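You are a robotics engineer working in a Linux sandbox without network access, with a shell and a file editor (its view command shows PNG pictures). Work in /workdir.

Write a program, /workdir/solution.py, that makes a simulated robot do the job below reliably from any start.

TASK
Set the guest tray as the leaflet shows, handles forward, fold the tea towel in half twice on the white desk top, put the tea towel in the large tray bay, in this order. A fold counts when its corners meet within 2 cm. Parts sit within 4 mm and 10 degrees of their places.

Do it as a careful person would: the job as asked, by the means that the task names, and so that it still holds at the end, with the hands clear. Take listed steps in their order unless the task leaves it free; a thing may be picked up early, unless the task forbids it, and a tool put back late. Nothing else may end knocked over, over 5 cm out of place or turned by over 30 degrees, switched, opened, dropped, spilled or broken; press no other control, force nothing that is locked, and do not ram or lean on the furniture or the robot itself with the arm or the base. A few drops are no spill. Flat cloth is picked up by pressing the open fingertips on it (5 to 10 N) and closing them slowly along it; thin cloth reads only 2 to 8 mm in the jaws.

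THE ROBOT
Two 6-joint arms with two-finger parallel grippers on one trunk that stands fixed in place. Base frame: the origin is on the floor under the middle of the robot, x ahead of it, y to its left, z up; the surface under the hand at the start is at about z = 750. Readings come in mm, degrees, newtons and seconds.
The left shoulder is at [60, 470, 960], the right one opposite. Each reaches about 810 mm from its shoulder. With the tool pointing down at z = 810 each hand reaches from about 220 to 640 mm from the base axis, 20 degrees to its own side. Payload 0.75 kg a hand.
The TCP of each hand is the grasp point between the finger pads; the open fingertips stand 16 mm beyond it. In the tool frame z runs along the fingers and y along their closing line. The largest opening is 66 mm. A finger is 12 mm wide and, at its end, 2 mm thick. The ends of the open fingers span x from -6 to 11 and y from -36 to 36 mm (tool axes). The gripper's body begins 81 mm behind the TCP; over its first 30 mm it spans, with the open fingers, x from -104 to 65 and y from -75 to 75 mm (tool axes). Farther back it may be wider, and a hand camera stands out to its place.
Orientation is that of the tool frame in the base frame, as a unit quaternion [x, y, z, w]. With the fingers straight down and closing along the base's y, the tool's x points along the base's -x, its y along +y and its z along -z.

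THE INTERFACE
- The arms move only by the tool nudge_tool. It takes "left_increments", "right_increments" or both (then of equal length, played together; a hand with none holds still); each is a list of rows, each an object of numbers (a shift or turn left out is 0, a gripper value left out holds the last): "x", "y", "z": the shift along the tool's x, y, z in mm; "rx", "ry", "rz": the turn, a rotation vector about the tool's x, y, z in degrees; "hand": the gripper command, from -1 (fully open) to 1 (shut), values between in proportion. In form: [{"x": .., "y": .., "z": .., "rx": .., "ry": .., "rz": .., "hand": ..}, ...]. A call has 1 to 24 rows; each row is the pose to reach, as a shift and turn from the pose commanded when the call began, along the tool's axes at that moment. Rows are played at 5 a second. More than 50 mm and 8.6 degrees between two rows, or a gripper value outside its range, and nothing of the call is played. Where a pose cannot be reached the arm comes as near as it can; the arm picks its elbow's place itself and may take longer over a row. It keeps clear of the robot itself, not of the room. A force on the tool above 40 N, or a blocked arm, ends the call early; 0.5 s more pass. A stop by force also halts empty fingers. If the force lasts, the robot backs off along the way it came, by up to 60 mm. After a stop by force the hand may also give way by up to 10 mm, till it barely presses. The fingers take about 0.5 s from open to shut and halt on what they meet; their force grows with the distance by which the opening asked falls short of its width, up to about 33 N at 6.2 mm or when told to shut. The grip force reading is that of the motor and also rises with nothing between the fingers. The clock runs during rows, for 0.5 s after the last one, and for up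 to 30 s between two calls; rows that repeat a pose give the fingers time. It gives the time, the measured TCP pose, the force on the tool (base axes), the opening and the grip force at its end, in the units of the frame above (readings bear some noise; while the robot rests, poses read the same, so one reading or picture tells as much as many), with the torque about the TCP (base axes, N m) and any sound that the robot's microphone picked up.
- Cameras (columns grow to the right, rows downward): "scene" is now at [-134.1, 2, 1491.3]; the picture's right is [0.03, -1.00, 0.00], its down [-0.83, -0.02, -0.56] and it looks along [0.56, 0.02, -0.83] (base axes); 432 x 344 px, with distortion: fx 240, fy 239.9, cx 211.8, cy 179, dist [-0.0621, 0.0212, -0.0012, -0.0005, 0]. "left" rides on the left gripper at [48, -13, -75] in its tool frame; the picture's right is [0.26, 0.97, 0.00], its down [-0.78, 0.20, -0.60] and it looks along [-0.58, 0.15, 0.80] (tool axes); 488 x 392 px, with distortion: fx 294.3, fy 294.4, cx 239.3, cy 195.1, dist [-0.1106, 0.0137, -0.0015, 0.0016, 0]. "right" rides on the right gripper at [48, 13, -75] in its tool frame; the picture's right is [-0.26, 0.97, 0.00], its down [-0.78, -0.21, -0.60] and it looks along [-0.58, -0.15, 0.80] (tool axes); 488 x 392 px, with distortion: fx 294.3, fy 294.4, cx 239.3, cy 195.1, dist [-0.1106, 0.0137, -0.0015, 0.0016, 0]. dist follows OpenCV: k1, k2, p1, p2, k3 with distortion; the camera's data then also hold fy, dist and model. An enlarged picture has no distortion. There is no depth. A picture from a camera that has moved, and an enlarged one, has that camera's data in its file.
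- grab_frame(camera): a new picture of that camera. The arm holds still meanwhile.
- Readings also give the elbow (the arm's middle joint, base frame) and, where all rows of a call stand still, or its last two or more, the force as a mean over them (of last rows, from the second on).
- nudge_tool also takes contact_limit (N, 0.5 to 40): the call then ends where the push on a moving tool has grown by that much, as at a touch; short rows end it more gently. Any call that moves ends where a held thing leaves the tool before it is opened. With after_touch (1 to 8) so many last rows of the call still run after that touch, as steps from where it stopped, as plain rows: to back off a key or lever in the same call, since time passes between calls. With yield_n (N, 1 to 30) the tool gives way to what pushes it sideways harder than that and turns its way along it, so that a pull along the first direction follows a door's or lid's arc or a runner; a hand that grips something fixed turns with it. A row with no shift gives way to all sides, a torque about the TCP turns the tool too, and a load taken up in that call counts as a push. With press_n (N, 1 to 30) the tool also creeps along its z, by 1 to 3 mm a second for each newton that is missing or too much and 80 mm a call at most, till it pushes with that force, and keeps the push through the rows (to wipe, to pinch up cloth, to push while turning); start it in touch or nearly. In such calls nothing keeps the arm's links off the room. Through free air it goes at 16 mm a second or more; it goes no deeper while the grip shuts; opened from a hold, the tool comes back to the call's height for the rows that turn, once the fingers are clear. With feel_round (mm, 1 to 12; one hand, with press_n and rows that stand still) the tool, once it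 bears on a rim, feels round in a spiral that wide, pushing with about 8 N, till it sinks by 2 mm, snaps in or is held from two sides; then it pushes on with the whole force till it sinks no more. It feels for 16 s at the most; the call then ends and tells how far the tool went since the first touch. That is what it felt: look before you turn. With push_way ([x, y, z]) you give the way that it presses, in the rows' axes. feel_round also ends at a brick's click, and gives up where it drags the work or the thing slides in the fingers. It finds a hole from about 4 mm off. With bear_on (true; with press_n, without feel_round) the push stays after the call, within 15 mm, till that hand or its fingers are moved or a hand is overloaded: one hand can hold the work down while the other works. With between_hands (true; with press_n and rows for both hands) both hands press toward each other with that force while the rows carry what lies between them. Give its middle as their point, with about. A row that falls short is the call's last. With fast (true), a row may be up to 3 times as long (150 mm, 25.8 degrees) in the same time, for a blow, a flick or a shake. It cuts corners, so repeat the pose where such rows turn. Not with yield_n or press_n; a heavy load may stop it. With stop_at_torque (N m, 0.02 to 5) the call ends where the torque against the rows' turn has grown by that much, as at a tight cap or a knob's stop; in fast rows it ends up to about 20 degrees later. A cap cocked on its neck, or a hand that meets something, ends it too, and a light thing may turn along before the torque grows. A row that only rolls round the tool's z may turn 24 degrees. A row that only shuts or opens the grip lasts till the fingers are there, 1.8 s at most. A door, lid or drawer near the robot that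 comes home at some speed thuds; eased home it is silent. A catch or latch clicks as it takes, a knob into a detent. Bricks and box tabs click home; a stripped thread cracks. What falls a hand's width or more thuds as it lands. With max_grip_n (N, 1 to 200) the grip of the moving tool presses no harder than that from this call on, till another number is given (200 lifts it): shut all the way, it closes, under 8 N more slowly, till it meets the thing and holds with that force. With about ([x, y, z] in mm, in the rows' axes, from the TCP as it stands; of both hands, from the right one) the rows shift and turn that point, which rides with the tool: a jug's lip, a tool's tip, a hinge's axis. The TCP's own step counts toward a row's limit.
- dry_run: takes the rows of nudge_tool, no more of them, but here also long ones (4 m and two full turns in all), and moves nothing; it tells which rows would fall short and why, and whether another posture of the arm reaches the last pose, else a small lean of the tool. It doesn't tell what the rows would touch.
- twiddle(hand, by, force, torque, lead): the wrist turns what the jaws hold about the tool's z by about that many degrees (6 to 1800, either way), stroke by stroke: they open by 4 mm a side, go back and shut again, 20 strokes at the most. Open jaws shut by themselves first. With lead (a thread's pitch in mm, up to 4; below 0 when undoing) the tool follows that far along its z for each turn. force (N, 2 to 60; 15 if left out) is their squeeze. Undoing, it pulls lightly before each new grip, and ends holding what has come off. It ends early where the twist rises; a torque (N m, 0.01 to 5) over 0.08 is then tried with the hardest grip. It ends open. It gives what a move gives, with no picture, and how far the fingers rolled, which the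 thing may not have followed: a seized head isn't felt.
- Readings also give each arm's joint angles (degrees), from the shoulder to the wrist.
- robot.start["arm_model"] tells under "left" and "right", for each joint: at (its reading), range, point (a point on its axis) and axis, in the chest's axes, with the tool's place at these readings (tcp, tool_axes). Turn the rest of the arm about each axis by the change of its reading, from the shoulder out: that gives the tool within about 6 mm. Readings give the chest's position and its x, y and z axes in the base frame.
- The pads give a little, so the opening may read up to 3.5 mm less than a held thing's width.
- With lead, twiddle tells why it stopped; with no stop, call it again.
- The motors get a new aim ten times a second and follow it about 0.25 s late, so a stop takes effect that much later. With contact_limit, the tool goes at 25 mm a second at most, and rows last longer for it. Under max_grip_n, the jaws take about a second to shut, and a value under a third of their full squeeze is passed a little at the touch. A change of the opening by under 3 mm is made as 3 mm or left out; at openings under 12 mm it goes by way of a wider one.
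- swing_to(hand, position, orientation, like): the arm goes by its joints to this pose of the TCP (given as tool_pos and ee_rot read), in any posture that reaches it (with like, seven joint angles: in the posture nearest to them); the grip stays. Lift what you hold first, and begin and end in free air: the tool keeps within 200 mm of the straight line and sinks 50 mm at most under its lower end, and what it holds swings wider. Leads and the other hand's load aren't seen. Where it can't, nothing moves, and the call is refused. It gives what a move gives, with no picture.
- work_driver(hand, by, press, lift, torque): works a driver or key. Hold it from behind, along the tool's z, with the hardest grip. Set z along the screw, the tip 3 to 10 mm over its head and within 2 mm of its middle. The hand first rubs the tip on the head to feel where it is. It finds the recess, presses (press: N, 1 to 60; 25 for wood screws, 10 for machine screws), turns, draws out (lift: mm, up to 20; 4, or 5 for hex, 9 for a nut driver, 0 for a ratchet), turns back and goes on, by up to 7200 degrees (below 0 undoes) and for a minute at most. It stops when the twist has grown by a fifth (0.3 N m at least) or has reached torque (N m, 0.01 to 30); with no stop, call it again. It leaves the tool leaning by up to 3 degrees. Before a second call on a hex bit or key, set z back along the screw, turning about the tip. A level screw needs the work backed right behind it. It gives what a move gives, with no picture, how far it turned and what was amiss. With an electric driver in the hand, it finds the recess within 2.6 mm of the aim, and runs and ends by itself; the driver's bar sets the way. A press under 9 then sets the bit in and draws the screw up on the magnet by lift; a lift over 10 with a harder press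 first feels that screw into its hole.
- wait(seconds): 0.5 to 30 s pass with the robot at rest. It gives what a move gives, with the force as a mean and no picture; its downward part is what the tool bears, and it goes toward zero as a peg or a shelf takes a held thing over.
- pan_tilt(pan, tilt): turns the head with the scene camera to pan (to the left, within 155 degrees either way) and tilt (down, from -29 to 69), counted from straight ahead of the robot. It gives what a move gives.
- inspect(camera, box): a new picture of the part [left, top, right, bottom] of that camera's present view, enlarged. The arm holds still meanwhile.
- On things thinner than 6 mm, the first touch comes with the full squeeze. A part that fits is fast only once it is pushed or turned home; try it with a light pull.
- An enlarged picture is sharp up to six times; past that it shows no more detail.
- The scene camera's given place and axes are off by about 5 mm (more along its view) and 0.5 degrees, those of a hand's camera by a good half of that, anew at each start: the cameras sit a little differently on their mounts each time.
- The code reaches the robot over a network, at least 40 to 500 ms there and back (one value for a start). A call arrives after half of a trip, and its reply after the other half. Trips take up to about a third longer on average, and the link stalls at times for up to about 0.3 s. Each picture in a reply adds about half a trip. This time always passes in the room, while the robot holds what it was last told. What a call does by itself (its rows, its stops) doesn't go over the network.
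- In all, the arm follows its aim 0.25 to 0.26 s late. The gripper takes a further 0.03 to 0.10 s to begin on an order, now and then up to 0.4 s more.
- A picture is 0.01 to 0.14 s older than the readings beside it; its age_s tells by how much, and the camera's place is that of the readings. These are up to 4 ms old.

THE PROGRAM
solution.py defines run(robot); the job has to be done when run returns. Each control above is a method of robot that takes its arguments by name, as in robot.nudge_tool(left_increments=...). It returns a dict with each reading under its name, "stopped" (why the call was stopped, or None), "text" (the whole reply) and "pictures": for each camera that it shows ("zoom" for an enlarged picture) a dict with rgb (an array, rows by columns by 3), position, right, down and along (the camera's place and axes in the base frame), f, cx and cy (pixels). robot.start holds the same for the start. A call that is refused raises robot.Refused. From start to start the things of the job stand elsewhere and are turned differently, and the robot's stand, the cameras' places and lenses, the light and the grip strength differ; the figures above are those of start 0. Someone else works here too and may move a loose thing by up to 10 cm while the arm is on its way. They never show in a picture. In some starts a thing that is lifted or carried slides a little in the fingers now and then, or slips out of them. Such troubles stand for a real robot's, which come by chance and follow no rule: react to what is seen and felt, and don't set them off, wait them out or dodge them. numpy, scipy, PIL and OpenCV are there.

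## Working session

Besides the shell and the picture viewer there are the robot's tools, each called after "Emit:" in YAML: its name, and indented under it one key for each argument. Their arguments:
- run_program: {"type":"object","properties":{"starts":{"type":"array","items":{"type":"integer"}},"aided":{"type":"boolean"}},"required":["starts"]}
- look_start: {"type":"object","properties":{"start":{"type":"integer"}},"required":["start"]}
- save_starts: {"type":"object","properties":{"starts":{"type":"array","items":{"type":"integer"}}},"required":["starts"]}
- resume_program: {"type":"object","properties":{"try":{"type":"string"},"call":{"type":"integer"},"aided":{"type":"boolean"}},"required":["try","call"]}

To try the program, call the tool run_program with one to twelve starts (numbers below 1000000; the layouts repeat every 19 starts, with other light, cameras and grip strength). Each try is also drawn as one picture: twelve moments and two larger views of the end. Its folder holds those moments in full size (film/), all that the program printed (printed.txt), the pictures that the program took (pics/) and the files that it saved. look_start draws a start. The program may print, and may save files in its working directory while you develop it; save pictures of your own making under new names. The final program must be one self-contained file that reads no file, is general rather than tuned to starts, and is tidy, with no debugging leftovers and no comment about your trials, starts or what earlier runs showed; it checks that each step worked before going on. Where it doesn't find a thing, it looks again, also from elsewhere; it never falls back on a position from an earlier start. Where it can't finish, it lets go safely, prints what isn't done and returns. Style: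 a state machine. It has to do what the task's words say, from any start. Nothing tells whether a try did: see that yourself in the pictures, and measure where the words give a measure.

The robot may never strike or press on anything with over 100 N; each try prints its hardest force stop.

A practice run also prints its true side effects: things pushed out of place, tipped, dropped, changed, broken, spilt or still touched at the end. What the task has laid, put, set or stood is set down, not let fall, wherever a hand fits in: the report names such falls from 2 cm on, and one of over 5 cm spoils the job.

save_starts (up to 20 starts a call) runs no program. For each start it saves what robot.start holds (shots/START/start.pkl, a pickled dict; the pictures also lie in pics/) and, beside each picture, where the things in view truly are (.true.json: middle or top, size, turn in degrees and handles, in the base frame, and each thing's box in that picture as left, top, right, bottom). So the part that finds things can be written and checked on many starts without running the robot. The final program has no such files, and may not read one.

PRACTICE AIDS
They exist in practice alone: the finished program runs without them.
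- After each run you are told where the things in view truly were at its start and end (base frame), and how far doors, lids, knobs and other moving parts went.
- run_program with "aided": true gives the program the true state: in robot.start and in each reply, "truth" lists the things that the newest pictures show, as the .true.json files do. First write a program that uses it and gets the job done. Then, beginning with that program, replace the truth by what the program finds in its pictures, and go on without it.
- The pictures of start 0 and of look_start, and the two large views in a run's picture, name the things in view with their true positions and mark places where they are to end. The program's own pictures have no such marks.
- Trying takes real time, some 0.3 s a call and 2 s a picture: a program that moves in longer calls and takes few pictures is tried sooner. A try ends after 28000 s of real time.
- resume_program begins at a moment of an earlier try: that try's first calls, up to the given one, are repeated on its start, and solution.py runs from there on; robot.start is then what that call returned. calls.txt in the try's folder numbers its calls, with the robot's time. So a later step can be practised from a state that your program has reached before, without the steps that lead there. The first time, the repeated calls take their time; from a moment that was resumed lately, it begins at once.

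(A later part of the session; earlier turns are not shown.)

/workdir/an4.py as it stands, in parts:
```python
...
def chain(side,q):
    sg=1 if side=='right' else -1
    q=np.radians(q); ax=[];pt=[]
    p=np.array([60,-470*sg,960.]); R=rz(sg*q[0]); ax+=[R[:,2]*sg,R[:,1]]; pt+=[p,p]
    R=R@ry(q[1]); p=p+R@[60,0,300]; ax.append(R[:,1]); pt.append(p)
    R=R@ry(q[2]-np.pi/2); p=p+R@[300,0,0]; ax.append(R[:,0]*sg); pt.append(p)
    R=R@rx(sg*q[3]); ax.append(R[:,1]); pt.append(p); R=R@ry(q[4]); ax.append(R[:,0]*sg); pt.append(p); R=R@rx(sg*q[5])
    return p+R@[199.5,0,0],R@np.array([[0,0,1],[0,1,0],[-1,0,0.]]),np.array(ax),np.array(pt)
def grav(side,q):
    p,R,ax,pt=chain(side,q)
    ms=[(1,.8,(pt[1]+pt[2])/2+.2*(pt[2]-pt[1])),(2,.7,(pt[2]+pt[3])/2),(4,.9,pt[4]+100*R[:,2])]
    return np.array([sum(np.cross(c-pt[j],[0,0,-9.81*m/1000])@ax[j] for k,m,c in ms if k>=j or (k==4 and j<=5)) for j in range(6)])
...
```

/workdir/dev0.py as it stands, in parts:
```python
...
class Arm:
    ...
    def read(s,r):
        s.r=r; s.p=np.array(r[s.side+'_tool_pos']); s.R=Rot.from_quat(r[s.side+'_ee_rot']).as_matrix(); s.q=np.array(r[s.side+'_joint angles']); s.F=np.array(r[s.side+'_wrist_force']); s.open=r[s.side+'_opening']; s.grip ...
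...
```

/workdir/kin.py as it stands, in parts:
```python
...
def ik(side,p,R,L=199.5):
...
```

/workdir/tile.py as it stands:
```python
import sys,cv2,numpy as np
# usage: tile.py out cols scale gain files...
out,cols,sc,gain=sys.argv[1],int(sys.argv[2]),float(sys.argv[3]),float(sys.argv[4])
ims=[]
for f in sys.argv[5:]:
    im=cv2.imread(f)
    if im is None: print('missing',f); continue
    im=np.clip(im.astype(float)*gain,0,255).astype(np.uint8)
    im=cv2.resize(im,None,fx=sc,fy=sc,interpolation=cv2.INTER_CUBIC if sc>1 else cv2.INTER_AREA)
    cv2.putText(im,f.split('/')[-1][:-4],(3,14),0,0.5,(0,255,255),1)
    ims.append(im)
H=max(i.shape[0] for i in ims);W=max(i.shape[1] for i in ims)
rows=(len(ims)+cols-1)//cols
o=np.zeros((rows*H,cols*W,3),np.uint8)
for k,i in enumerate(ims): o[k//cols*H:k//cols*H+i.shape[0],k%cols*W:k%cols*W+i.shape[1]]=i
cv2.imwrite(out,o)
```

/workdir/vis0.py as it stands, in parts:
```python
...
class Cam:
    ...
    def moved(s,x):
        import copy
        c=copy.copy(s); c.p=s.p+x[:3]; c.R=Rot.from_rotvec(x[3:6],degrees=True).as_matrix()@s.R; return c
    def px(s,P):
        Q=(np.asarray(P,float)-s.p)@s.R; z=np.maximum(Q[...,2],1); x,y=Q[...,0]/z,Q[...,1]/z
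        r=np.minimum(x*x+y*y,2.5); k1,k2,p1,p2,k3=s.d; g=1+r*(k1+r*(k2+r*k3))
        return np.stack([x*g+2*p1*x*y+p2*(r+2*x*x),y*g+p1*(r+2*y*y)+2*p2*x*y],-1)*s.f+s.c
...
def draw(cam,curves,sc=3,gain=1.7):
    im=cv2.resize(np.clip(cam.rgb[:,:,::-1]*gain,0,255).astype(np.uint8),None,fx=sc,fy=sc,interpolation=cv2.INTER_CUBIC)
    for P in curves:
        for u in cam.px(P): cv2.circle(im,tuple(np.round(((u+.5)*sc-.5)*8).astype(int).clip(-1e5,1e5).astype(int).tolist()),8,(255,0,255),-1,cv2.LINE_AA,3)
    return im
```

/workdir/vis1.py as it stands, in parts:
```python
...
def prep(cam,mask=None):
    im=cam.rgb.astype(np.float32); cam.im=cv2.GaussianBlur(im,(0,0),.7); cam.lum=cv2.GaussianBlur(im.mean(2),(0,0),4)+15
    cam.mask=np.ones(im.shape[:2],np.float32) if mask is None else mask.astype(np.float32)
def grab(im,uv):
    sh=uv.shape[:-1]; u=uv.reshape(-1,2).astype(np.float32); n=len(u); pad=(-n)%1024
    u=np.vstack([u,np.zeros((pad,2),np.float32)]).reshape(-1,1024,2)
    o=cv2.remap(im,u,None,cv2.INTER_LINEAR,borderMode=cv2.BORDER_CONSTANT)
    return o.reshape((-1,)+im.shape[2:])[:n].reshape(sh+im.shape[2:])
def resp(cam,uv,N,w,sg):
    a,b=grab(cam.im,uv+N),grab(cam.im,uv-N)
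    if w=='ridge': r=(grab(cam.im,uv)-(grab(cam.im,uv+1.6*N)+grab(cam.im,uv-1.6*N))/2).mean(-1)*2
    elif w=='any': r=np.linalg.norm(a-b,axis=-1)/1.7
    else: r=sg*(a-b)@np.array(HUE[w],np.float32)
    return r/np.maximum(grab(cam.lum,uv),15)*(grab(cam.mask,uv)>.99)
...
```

View /workdir/v/a.png

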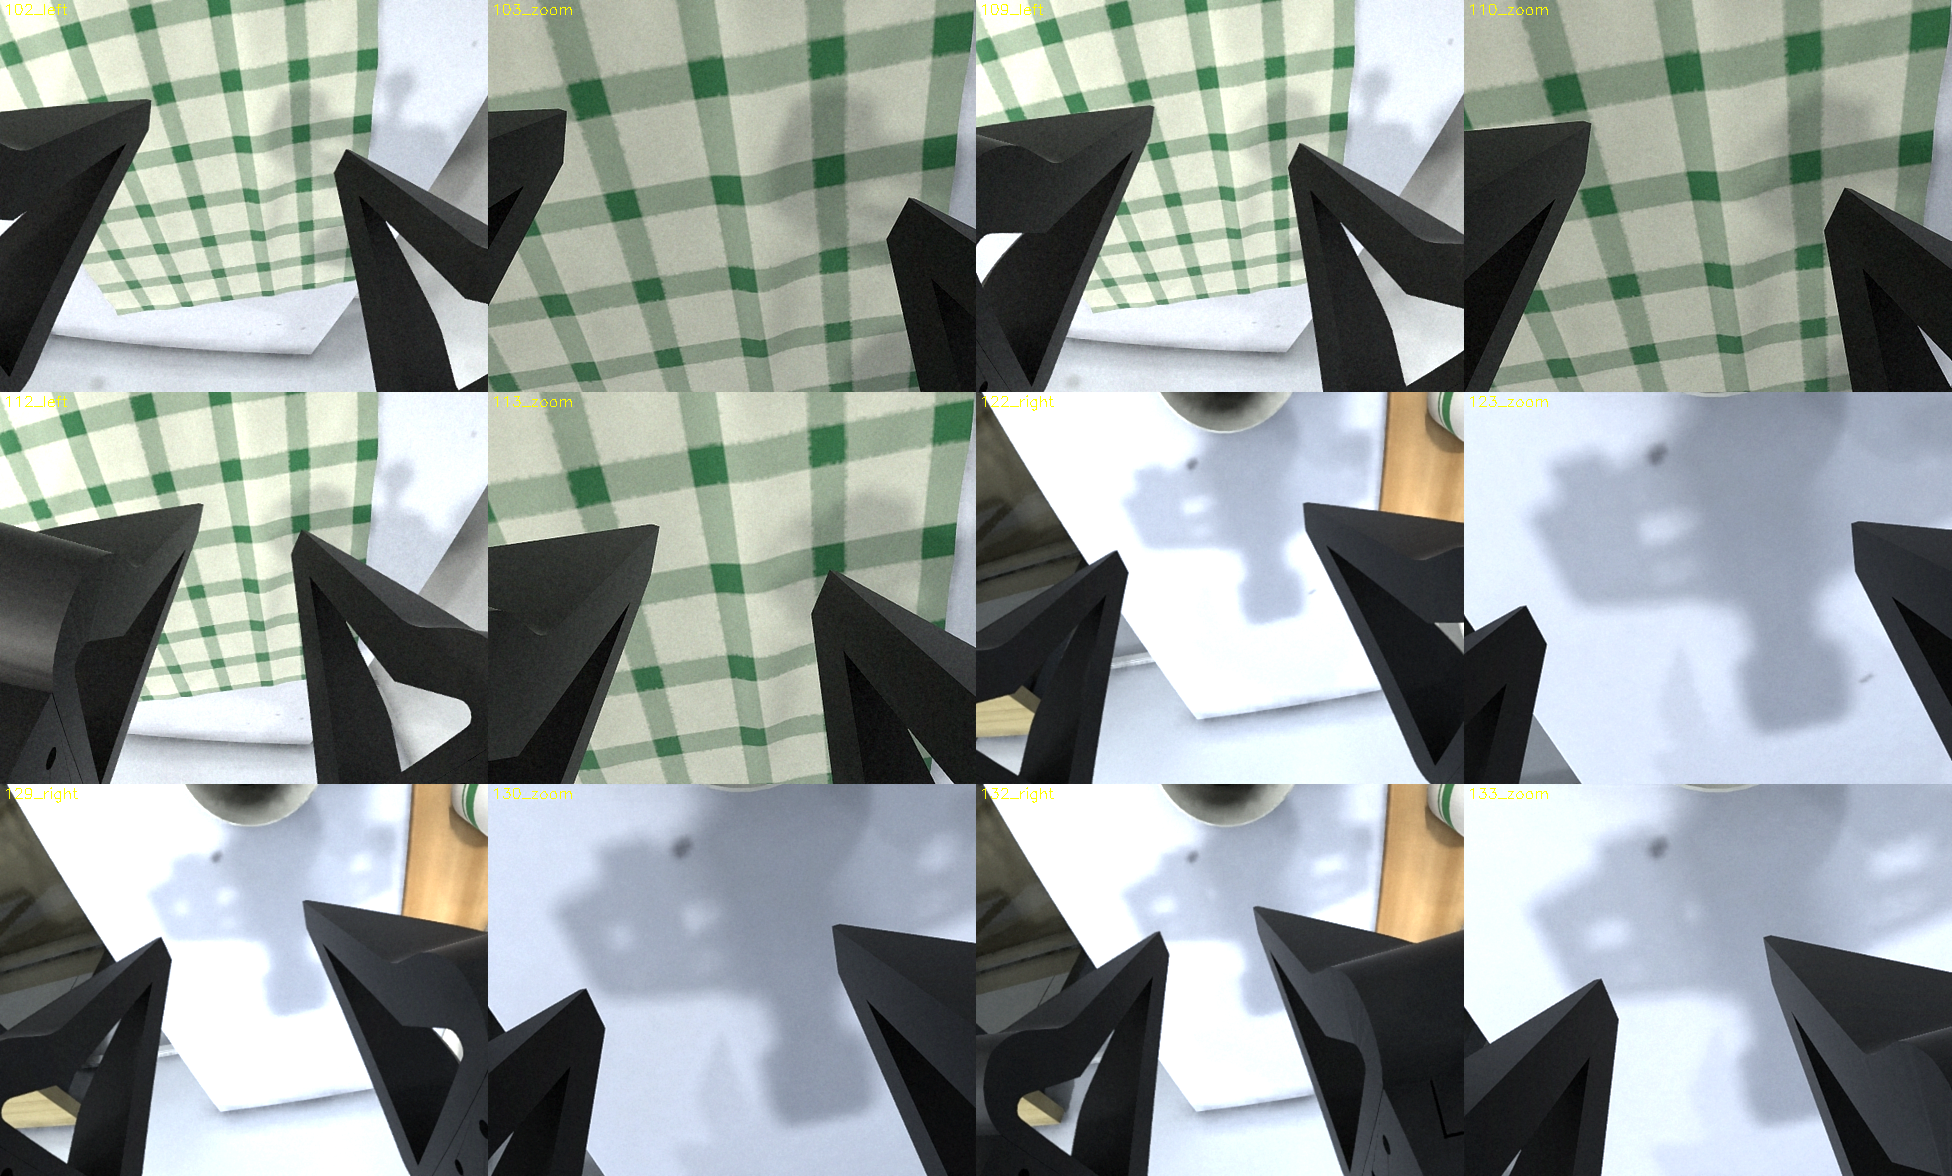

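```bash
cd /workdir; cat > an6.py <<'E'
import pickle
from vis1 import *
np.set_printoptions(linewidth=200,suppress=True,precision=2)
V=[]
def add(pic,r,side,key):
    c=Cam(pic); R=Rot.from_quat(r[side+'_ee_rot']).as_matrix(); p=np.array(r[side+'_tool_pos'])
    c.p=R.T@(c.p-p); c.R=R.T@c.R; prep(c); V.append(dict(cam=c,open=r[side+'_opening'],key=key))
for s in range(19):
    d=pickle.load(open(f'shots/{s}/start.pkl','rb'))
    for side in('left','right'):
        add(d['pictures'][side],d,side,(s,side))
        if s<4: print(V[-1]['cam'].p,V[-1]['cam'].R.ravel(),V[-1]['cam'].f,V[-1]['cam'].c)
LOG=pickle.load(open('runs/006_start0/log.pkl','rb'))
for n,k,r in LOG[1:]:
    if n=='nudge_tool': last=r
    if n in('grab_frame','inspect') and k['camera']!='scene': add(list(r['pictures'].values())[0],last,k['camera'],(0,k['camera']))
print([v['open'] for v in V[38:]])
# points (x, y beyond the inner face, z): A tip front inner, B tip back inner, C along inner back edge, A2 tip front outer, D along outer front edge, E along inner front edge
P0=np.array([[6,0,16],[-6,0,16],[-15,0,-20],[6,2,16],[16,12,-15],[16,0,-15.]])
def segs(P,v,side):
    out=[]
    for sg in(1,-1):
        Q=P*[1,sg,1]+[0,sg*v['open']/2,0]; t=np.linspace(.12,.9,10)[:,None]
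        for a,b in((0,1),(1,2),(3,4)):
            out.append((Q[a]+t*(Q[b]-Q[a]),Q[b]-Q[a],Q.mean(0)))
    return out
keys=sorted({v['key'] for v in V}); X={k:np.zeros(6) for k in keys}; P=P0.copy()
def cam_of(v): return v['cam'].moved(X[v['key']])
for rad in(14,9,6,4,3,2):
    for v in V:
        c=cam_of(v); v['M']=[]; z=c.f[0]/294
        for Q,T,mid in segs(P,v,v['key'][1]):
            uv=c.px(Q); t=c.px(Q+.01*T)-uv; t/=np.linalg.norm(t,axis=1)[:,None]; N=np.stack([t[:,1],-t[:,0]],1); N*=np.sign(((uv-c.px(mid))*N).sum(1).mean())
            o=np.arange(-rad*z,rad*z+.01,.5); r=resp(c,uv[:,None]+o[None,:,None]*N[:,None],N[:,None],'grey',1)*grab(c.lum,uv[:,None]+o[None,:,None]*N[:,None])
            k=np.argmax(r,1).clip(1,len(o)-2); i=np.arange(len(k)); a,b,cc=r[i,k-1],r[i,k],r[i,k+1]
            d=o[k]+.25*(a-cc)/np.minimum(a-2*b+cc,-1e-6); ok=(b>12)&(b>=a)&(b>=cc)
            v['M'].append((uv+np.where(ok,d,0)[:,None]*N,N*ok[:,None]))
    def f(p):
        global P
        P=P0+p[:18].reshape(6,3)
        for i,k in enumerate(keys): X[k]=p[18+6*i:24+6*i]
        R=[]
        for v in V:
            c=cam_of(v); Q=np.vstack([s[0] for s in segs(P,v,0)])
            R.append(((c.px(Q)-np.vstack([m[0] for m in v['M']]))*np.vstack([m[1] for m in v['M']])).sum(1)/.4)
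        pr=np.array([[3,1,.1],[3,1,1],[8,3,.1],[3,2,1],[8,8,.1],[1,1,1]]).ravel()
        return np.concatenate(R+[p[:18]/pr,p[18:]/np.tile([2,2,2,.25,.25,.25],len(keys))])
    p=np.r_[(P-P0).ravel(),np.concatenate([X[k] for k in keys])]
    for it in range(2):
        r=f(p); J=np.stack([(f(p+1e-3*e)-r)/1e-3 for e in np.eye(len(p))],1); w=1/(1+(r/rad)**2); w[-len(p):]=1
        p=p-np.linalg.solve(J.T@(J*w[:,None]),J.T@(w*r))
    r=f(p)[:-len(p)]; print(rad,np.median(abs(r[r!=0]))*.4)
print(P); A=np.array([X[k] for k in keys]); print(A[:6]); print(A.mean(0),A.std(0))
for n,i in enumerate((39,45,48,55)):
    v=V[i]; cv2.imwrite(f'v/t{n}.png',draw(cam_of(v),[s[0] for s in segs(P,v,0)],sc=2))
E
time python3 an6.py; python3 tile.py v/a.png 2 .7 1 v/t[0-3].png
```

```text
[ 48.6  -12.24 -74.96] [ 0.26 -0.77 -0.58  0.97  0.21  0.15  0.   -0.6   0.8 ] [294.3 294.4] [239.3 195.1]
[ 47.83  12.37 -75.45] [-0.25 -0.78 -0.58  0.97 -0.2  -0.15 -0.   -0.6   0.8 ] [294.3 294.4] [239.3 195.1]
[ 48.28 -12.44 -75.12] [ 0.26 -0.78 -0.58  0.97  0.21  0.15 -0.   -0.6   0.8 ] [294.3 294.4] [239.3 195.1]
[ 48.45  12.29 -74.94] [-0.25 -0.78 -0.58  0.97 -0.21 -0.15 -0.   -0.6   0.8 ] [294.3 294.4] [239.3 195.1]
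[ 47.7  -12.84 -74.88] [ 0.26 -0.78 -0.58  0.97  0.2   0.16 -0.   -0.6   0.8 ] [294.3 294.4] [239.3 195.1]
[ 48.76  12.48 -75.48] [-0.26 -0.78 -0.58  0.97 -0.21 -0.15 -0.   -0.6   0.8 ] [294.3 294.4] [239.3 195.1]
[ 47.85 -13.18 -75.06] [ 0.25 -0.78 -0.58  0.97  0.2   0.15  0.   -0.6   0.8 ] [294.3 294.4] [239.3 195.1]
[ 48.47  13.18 -75.05] [-0.26 -0.77 -0.58  0.97 -0.21 -0.15 -0.   -0.6   0.8 ] [294.3 294.4] [239.3 195.1]
[66.0, 66.0, 58.0, 58.0, 49.0, 49.0, 33.0, 33.0, 16.0, 16.0, 66.0, 66.0, 58.0, 58.0, 50.0, 50.0, 33.0, 33.0, 17.0, 17.0]
14 0.9742412343344139
9 0.4503646876766414
6 0.28318595466116453
4 0.19904497616983874
3 0.19141861025809392
2 0.16953027392947162
[[  7.18   0.01  16.01]
 [ -1.77  -0.06  15.86]
 [-14.23   3.32 -20.  ]
 [  7.88   2.46  16.19]
 [ 14.44  14.99 -15.  ]
 [ 16.     0.   -15.  ]]
[[-4.38 -1.07  1.6   0.24  0.01  0.37]
 [ 0.77  1.07 -0.45 -0.52  0.09  0.01]
 [-1.3   0.65  2.8   0.15 -0.13  0.02]
 [-0.46 -1.35  2.75 -0.18  0.09  0.09]
 [-1.25 -0.25  0.65  0.12  0.01 -0.26]
 [ 0.05 -2.44  3.41  0.17 -0.08 -0.02]]
[-0.08  0.13 -0.16 -0.13 -0.01  0.07] [2.52 1.36 3.38 0.31 0.15 0.36]
real	0m21.208s
user	0m22.341s
sys	0m0.280s
```

View /workdir/v/a.png

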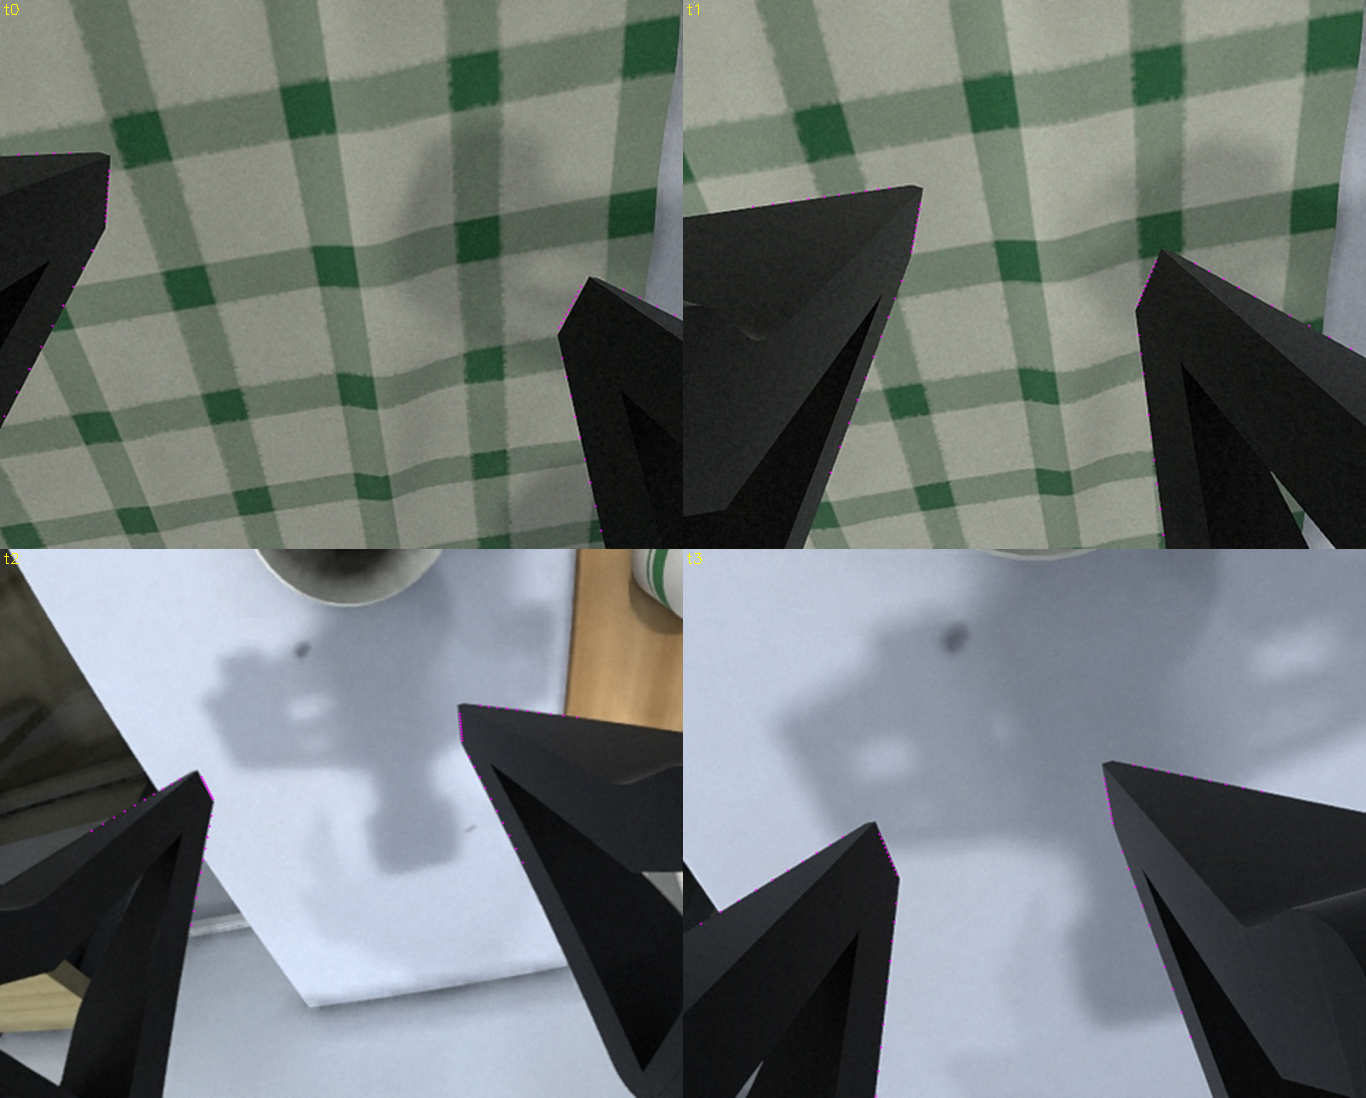

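```bash
cd /workdir; cat > an7.py <<'E'
import pickle,sys
from kin import *
np.set_printoptions(linewidth=200,suppress=True,precision=3)
I=[0,1,3,4,5,6]
exec(open('an4.py').read().split("I=[0,1,3,4,5,6]")[1].split("for side in")[0])
D=[]
for st in (0,6,13):
    LOG=pickle.load(open(f'runs/006_start{st}/log.pkl','rb')); c={}
    for n,k,r in LOG:
        if n=='swing_to': c[k['hand']]=[np.array(k['position']),np.diag([-1.,1,-1])]
        if n!='nudge_tool': continue
        for s in c:
            if s+'_increments' not in k: continue
            for row in k[s+'_increments']:
                p=c[s][0]+c[s][1]@[row['x'],row['y'],row['z']]; R=c[s][1]@Rot.from_rotvec([row['rx'],row['ry'],row['rz']],degrees=True).as_matrix()
            c[s]=[p,R]; qc=ik(s,p,R)
            if qc is None: continue
            q=np.array(r[s+'_joint angles'])[I]; tp,_,ax,pt=chain(s,q)
            F=np.array(r.get(s+'_mean force',r[s+'_wrist_force'])); F=np.array(r[s+'_wrist_force'])
            tau=(np.cross(ax,(tp-pt)/1000)@F)+ax@r[s+'_moment']
            q2=ik(s,r[s+'_tool_pos'],Rot.from_quat(r[s+'_ee_rot']).as_matrix())[I]
            D.append((st,s,q,q-qc[I],tau,grav(s,q),q2-q,tp-r[s+'_tool_pos']))
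print('ik-read',np.std([d[6] for d in D],0),np.mean([d[6] for d in D],0),'fk-read',np.std([d[7] for d in D],0),np.mean([d[7] for d in D],0))
for j in range(6):
    for st in (0,6,13,None):
        d=[x for x in D if x[0]==st or st is None]; e=np.array([x[3][j] for x in d]); A=np.array([[1,x[5][j],x[4][j]] for x in d]); ok=abs(e)<3
        x=np.linalg.lstsq(A[ok],e[ok],rcond=None)[0]; print(j,st,x,'rms',round((A@x-e)[ok].std(),3),'of',round(e[ok].std(),3),(~ok).sum())
E
python3 an7.py
```

```text
ik-read [0.041 0.049 0.064 0.079 0.074 0.086] [ 0.001 -0.065  0.13  -0.001 -0.104  0.044] fk-read [0.279 0.288 0.35 ] [0.244 0.005 0.088]
0 0 [-0.    0.    0.43] rms 0.295 of 0.316 0
0 6 [0.009 0.    0.352] rms 0.258 of 0.272 0
0 13 [-0.    0.    0.69] rms 0.236 of 0.299 0
0 None [-0.001  0.     0.494] rms 0.27 of 0.299 0
1 0 [0.519 0.072 0.115] rms 0.619 of 0.643 0
1 6 [0.567 0.048 0.151] rms 0.586 of 0.603 0
1 13 [0.261 0.095 0.22 ] rms 0.633 of 0.687 0
1 None [0.459 0.07  0.17 ] rms 0.617 of 0.647 0
2 0 [0.011 0.117 0.319] rms 0.281 of 0.499 0
2 6 [0.149 0.077 0.319] rms 0.196 of 0.449 0
2 13 [-0.079  0.135  0.313] rms 0.222 of 0.454 0
2 None [0.026 0.11  0.317] rms 0.241 of 0.472 0
3 0 [-0.004  1.286 -0.438] rms 0.196 of 0.236 0
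3 6 [-0.025  3.386  0.037] rms 0.19 of 0.206 0
3 13 [-0.019  2.325 -0.23 ] rms 0.201 of 0.213 0
3 None [-0.015  1.46  -0.262] rms 0.199 of 0.221 0
4 0 [ 0.054  0.691 -0.011] rms 0.196 of 0.22 0
4 6 [ 0.064  0.721 -0.068] rms 0.213 of 0.237 0
4 13 [ 0.115  0.544 -0.058] rms 0.246 of 0.263 0
4 None [ 0.075  0.653 -0.042] rms 0.219 of 0.239 0
5 0 [-0.043  0.     6.6  ] rms 0.37 of 0.467 0
5 6 [-0.047 -0.     4.355] rms 0.308 of 0.381 0
5 13 [-0.042 -0.     6.211] rms 0.277 of 0.416 0
5 None [-0.047  0.     5.684] rms 0.329 of 0.427 0
```

```bash
cd /workdir; ls; cat kin.py; cat dev0.py; cat vis0.py
```

```text
an1.py
an2.py
an3.py
an4.py
an5.py
an6.py
an7.py
dev0.py
e1.py
e2.py
e3.py
kin.py
last.sh
mont.py
pics
runs
shots
solution.py
start0
tile.py
v
vis0.py
vis1.py
import numpy as np
from scipy.spatial.transform import Rotation as Rot
def rx(a): c,s=np.cos(a),np.sin(a); return np.array([[1,0,0],[0,c,-s],[0,s,c]])
def ry(a): c,s=np.cos(a),np.sin(a); return np.array([[c,0,s],[0,1,0],[-s,0,c]])
def rz(a): c,s=np.cos(a),np.sin(a); return np.array([[c,-s,0],[s,c,0],[0,0,1]])
def fk(side,q,L=199.7):
    sg=1 if side=='right' else -1
    q=np.radians(q)
    R=rz(sg*q[0])@ry(q[1]); p=np.array([60,-470*sg,960.])+R@[60,0,300]
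    e=p.copy()
    R=R@ry(q[3]-np.pi/2); p=p+R@[300,0,0]
    R=R@rx(sg*q[4])@ry(q[5])@rx(sg*q[6]); p=p+R@[L,0,0]
    return p,R@np.array([[0,0,1],[0,1,0],[-1,0,0.]]),e
if __name__=='__main__':
    import pickle
    for s in range(0,19,3):
        d=pickle.load(open(f'shots/{s}/start.pkl','rb'))
        for side in('left','right'):
            m=d['arm_model'][side]
            p,R,e=fk(side,m['at'])
            print(s,side,np.round(p-d[side+'_tool_pos'],1),np.round((Rot.from_quat(d[side+'_ee_rot']).inv()*Rot.from_matrix(R)).as_rotvec(degrees=True),2),np.round(e-d[side+'_elbow'],1))
def ik(side,p,R,L=199.5):
    sg=1 if side=='right' else -1
    w=np.array(p)-L*R[:,2]-[60,-470*sg,960]
    a=np.arctan2(w[1],w[0]); r=np.hypot(w[0],w[1]); d=np.hypot(r,w[2]); U=np.hypot(60,300)
    if d>=U+300: return None
    A=np.arccos((U*U+d*d-300**2)/(2*U*d)); E=np.arccos((U*U+300**2-d*d)/(2*U*300))
    up=np.pi/2-np.arctan2(w[2],r)-A   # upper arm from vertical
    q2=up-np.arctan2(60,300)
    fore=up+np.pi-E-np.pi/2   # forearm pitch below horizontal
    q4=fore-q2+np.pi/2
    M=(rz(a)@ry(fore)).T@R@np.array([[0,0,1],[0,1,0],[-1,0,0.]]).T
    q6=np.arccos(np.clip(M[0,0],-1,1)); q5=np.arctan2(M[1,0],-M[2,0]); q7=np.arctan2(M[0,1],M[0,2])
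    return np.degrees([sg*a,q2,0,q4,sg*q5,q6,sg*q7])
import numpy as np, cv2, time, pickle
from scipy.spatial.transform import Rotation as Rot
DOWN=np.diag([-1.,1,-1])
def ori(yaw,lean=(0,0)):
    return Rot.from_rotvec([lean[1],-lean[0],0],degrees=True).as_matrix()@Rot.from_euler('z',yaw,degrees=True).as_matrix()@DOWN
LOG=[]
class Rec:
    def __init__(s,robot): s.r=robot; s.start=robot.start; s.Refused=robot.Refused; LOG.append(('start',{},robot.start))
    def __getattr__(s,n):
        def f(**k):
            r=getattr(s.r,n)(**k); LOG.append((n,k,r)); return r
        return f
class Arm:
    def __init__(s,robot,side):
        s.robot=robot; s.side=side; s.read(robot.start); s.cp=s.p.copy(); s.cR=ori(0); s.par=np.zeros(3)
    def read(s,r):
        s.r=r; s.p=np.array(r[s.side+'_tool_pos']); s.R=Rot.from_quat(r[s.side+'_ee_rot']).as_matrix(); s.q=np.array(r[s.side+'_joint angles']); s.F=np.array(r[s.side+'_wrist_force']); s.open=r[s.side+'_opening']; s.grip=r[s.side+'_finger_force']
    def rows(s,poses,**k):
        for i in range(0,len(poses),24):
            rows=[]
            for p,R,h in poses[i:i+24]:
                d=s.cR.T@(p-s.cp); w=Rot.from_matrix(s.cR.T@R).as_rotvec(degrees=True)
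                row=dict(zip(('x','y','z','rx','ry','rz'),map(float,[*d,*w])))
                if h is not None: row['hand']=float(h)
                rows.append(row)
            r=s.robot.nudge_tool(**{s.side+'_increments':rows},**k); s.read(r)
            s.cp,s.cR=np.array(p,float),R
            if r['stopped']: print('STOP',r['stopped']); s.cp=s.p.copy(); s.cR=s.R; break
        return r
    def go(s,p,yaw=None,lean=None,step=35,hand=None,hold=0,**k):
        par=s.par.copy()
        if yaw is not None: par[0]=yaw
        if lean is not None: par[1:]=lean
        p=np.array(p,float)
        n=int(max(1,np.ceil(np.linalg.norm(p-s.cp)/step),np.ceil((abs(par[0]-s.par[0])+np.linalg.norm(par[1:]-s.par[1:]))/7)))
        poses=[]
        for t in list(np.arange(1,n+1)/n)+[1]*hold:
            a=s.par+(par-s.par)*t
            poses.append((s.cp+(p-s.cp)*t,ori(a[0],a[1:]),hand))
        s.par=par
        return s.rows(poses,**k)
    def rep(s,tag=''):
        print(tag,s.side,'cmd',np.round(s.cp,1),'err',np.round(s.p-s.cp,1),'rot',np.round(Rot.from_matrix(s.R@s.cR.T).as_rotvec(degrees=True),1),'F',s.F,'open',s.open,s.grip,'t',s.r['clock'])
def run(robot):
    t=time.time()
    try: main(Rec(robot))
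    finally:
        pickle.dump(LOG,open('log.pkl','wb')); print('real',time.time()-t)
import numpy as np, cv2
from scipy.spatial.transform import Rotation as Rot
from scipy.ndimage import map_coordinates
from scipy.optimize import least_squares
class Cam:
    def __init__(s,pic):
        s.rgb=pic['rgb']; s.p=np.array(pic['position'],float)
        M=np.array([pic['right'],pic['down'],pic['along']],float).T
        u,_,v=np.linalg.svd(M); s.R=u@v
        s.f=np.array([pic['f'],pic.get('fy',pic['f'])]); s.c=np.array([pic['cx'],pic['cy']]); s.d=np.array(pic.get('dist',np.zeros(5)),float)
    def moved(s,x):
        import copy
        c=copy.copy(s); c.p=s.p+x[:3]; c.R=Rot.from_rotvec(x[3:6],degrees=True).as_matrix()@s.R; return c
    def px(s,P):
        Q=(np.asarray(P,float)-s.p)@s.R; z=np.maximum(Q[...,2],1); x,y=Q[...,0]/z,Q[...,1]/z
        r=np.minimum(x*x+y*y,2.5); k1,k2,p1,p2,k3=s.d; g=1+r*(k1+r*(k2+r*k3))
        return np.stack([x*g+2*p1*x*y+p2*(r+2*x*x),y*g+p1*(r+2*y*y)+2*p2*x*y],-1)*s.f+s.c
    def ray(s,uv):
        uv=np.asarray(uv,float); K=np.array([[s.f[0],0,s.c[0]],[0,s.f[1],s.c[1]],[0,0,1]])
        n=cv2.undistortPoints(uv.reshape(-1,1,2),K,s.d).reshape(uv.shape)
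        return np.concatenate([n,np.ones(n.shape[:-1]+(1,))],-1)@s.R.T
    def on(s,uv,z):
        r=s.ray(uv); return s.p+r*((z-s.p[2])/r[...,2:])
def circ(c,r,n=72):
    a=np.arange(n)*2*np.pi/n
    return np.array(c,float)+r*np.stack([np.cos(a),np.sin(a),0*a],1)
def draw(cam,curves,sc=3,gain=1.7):
    im=cv2.resize(np.clip(cam.rgb[:,:,::-1]*gain,0,255).astype(np.uint8),None,fx=sc,fy=sc,interpolation=cv2.INTER_CUBIC)
    for P in curves:
        for u in cam.px(P): cv2.circle(im,tuple(np.round(((u+.5)*sc-.5)*8).astype(int).clip(-1e5,1e5).astype(int).tolist()),8,(255,0,255),-1,cv2.LINE_AA,3)
    return im
```

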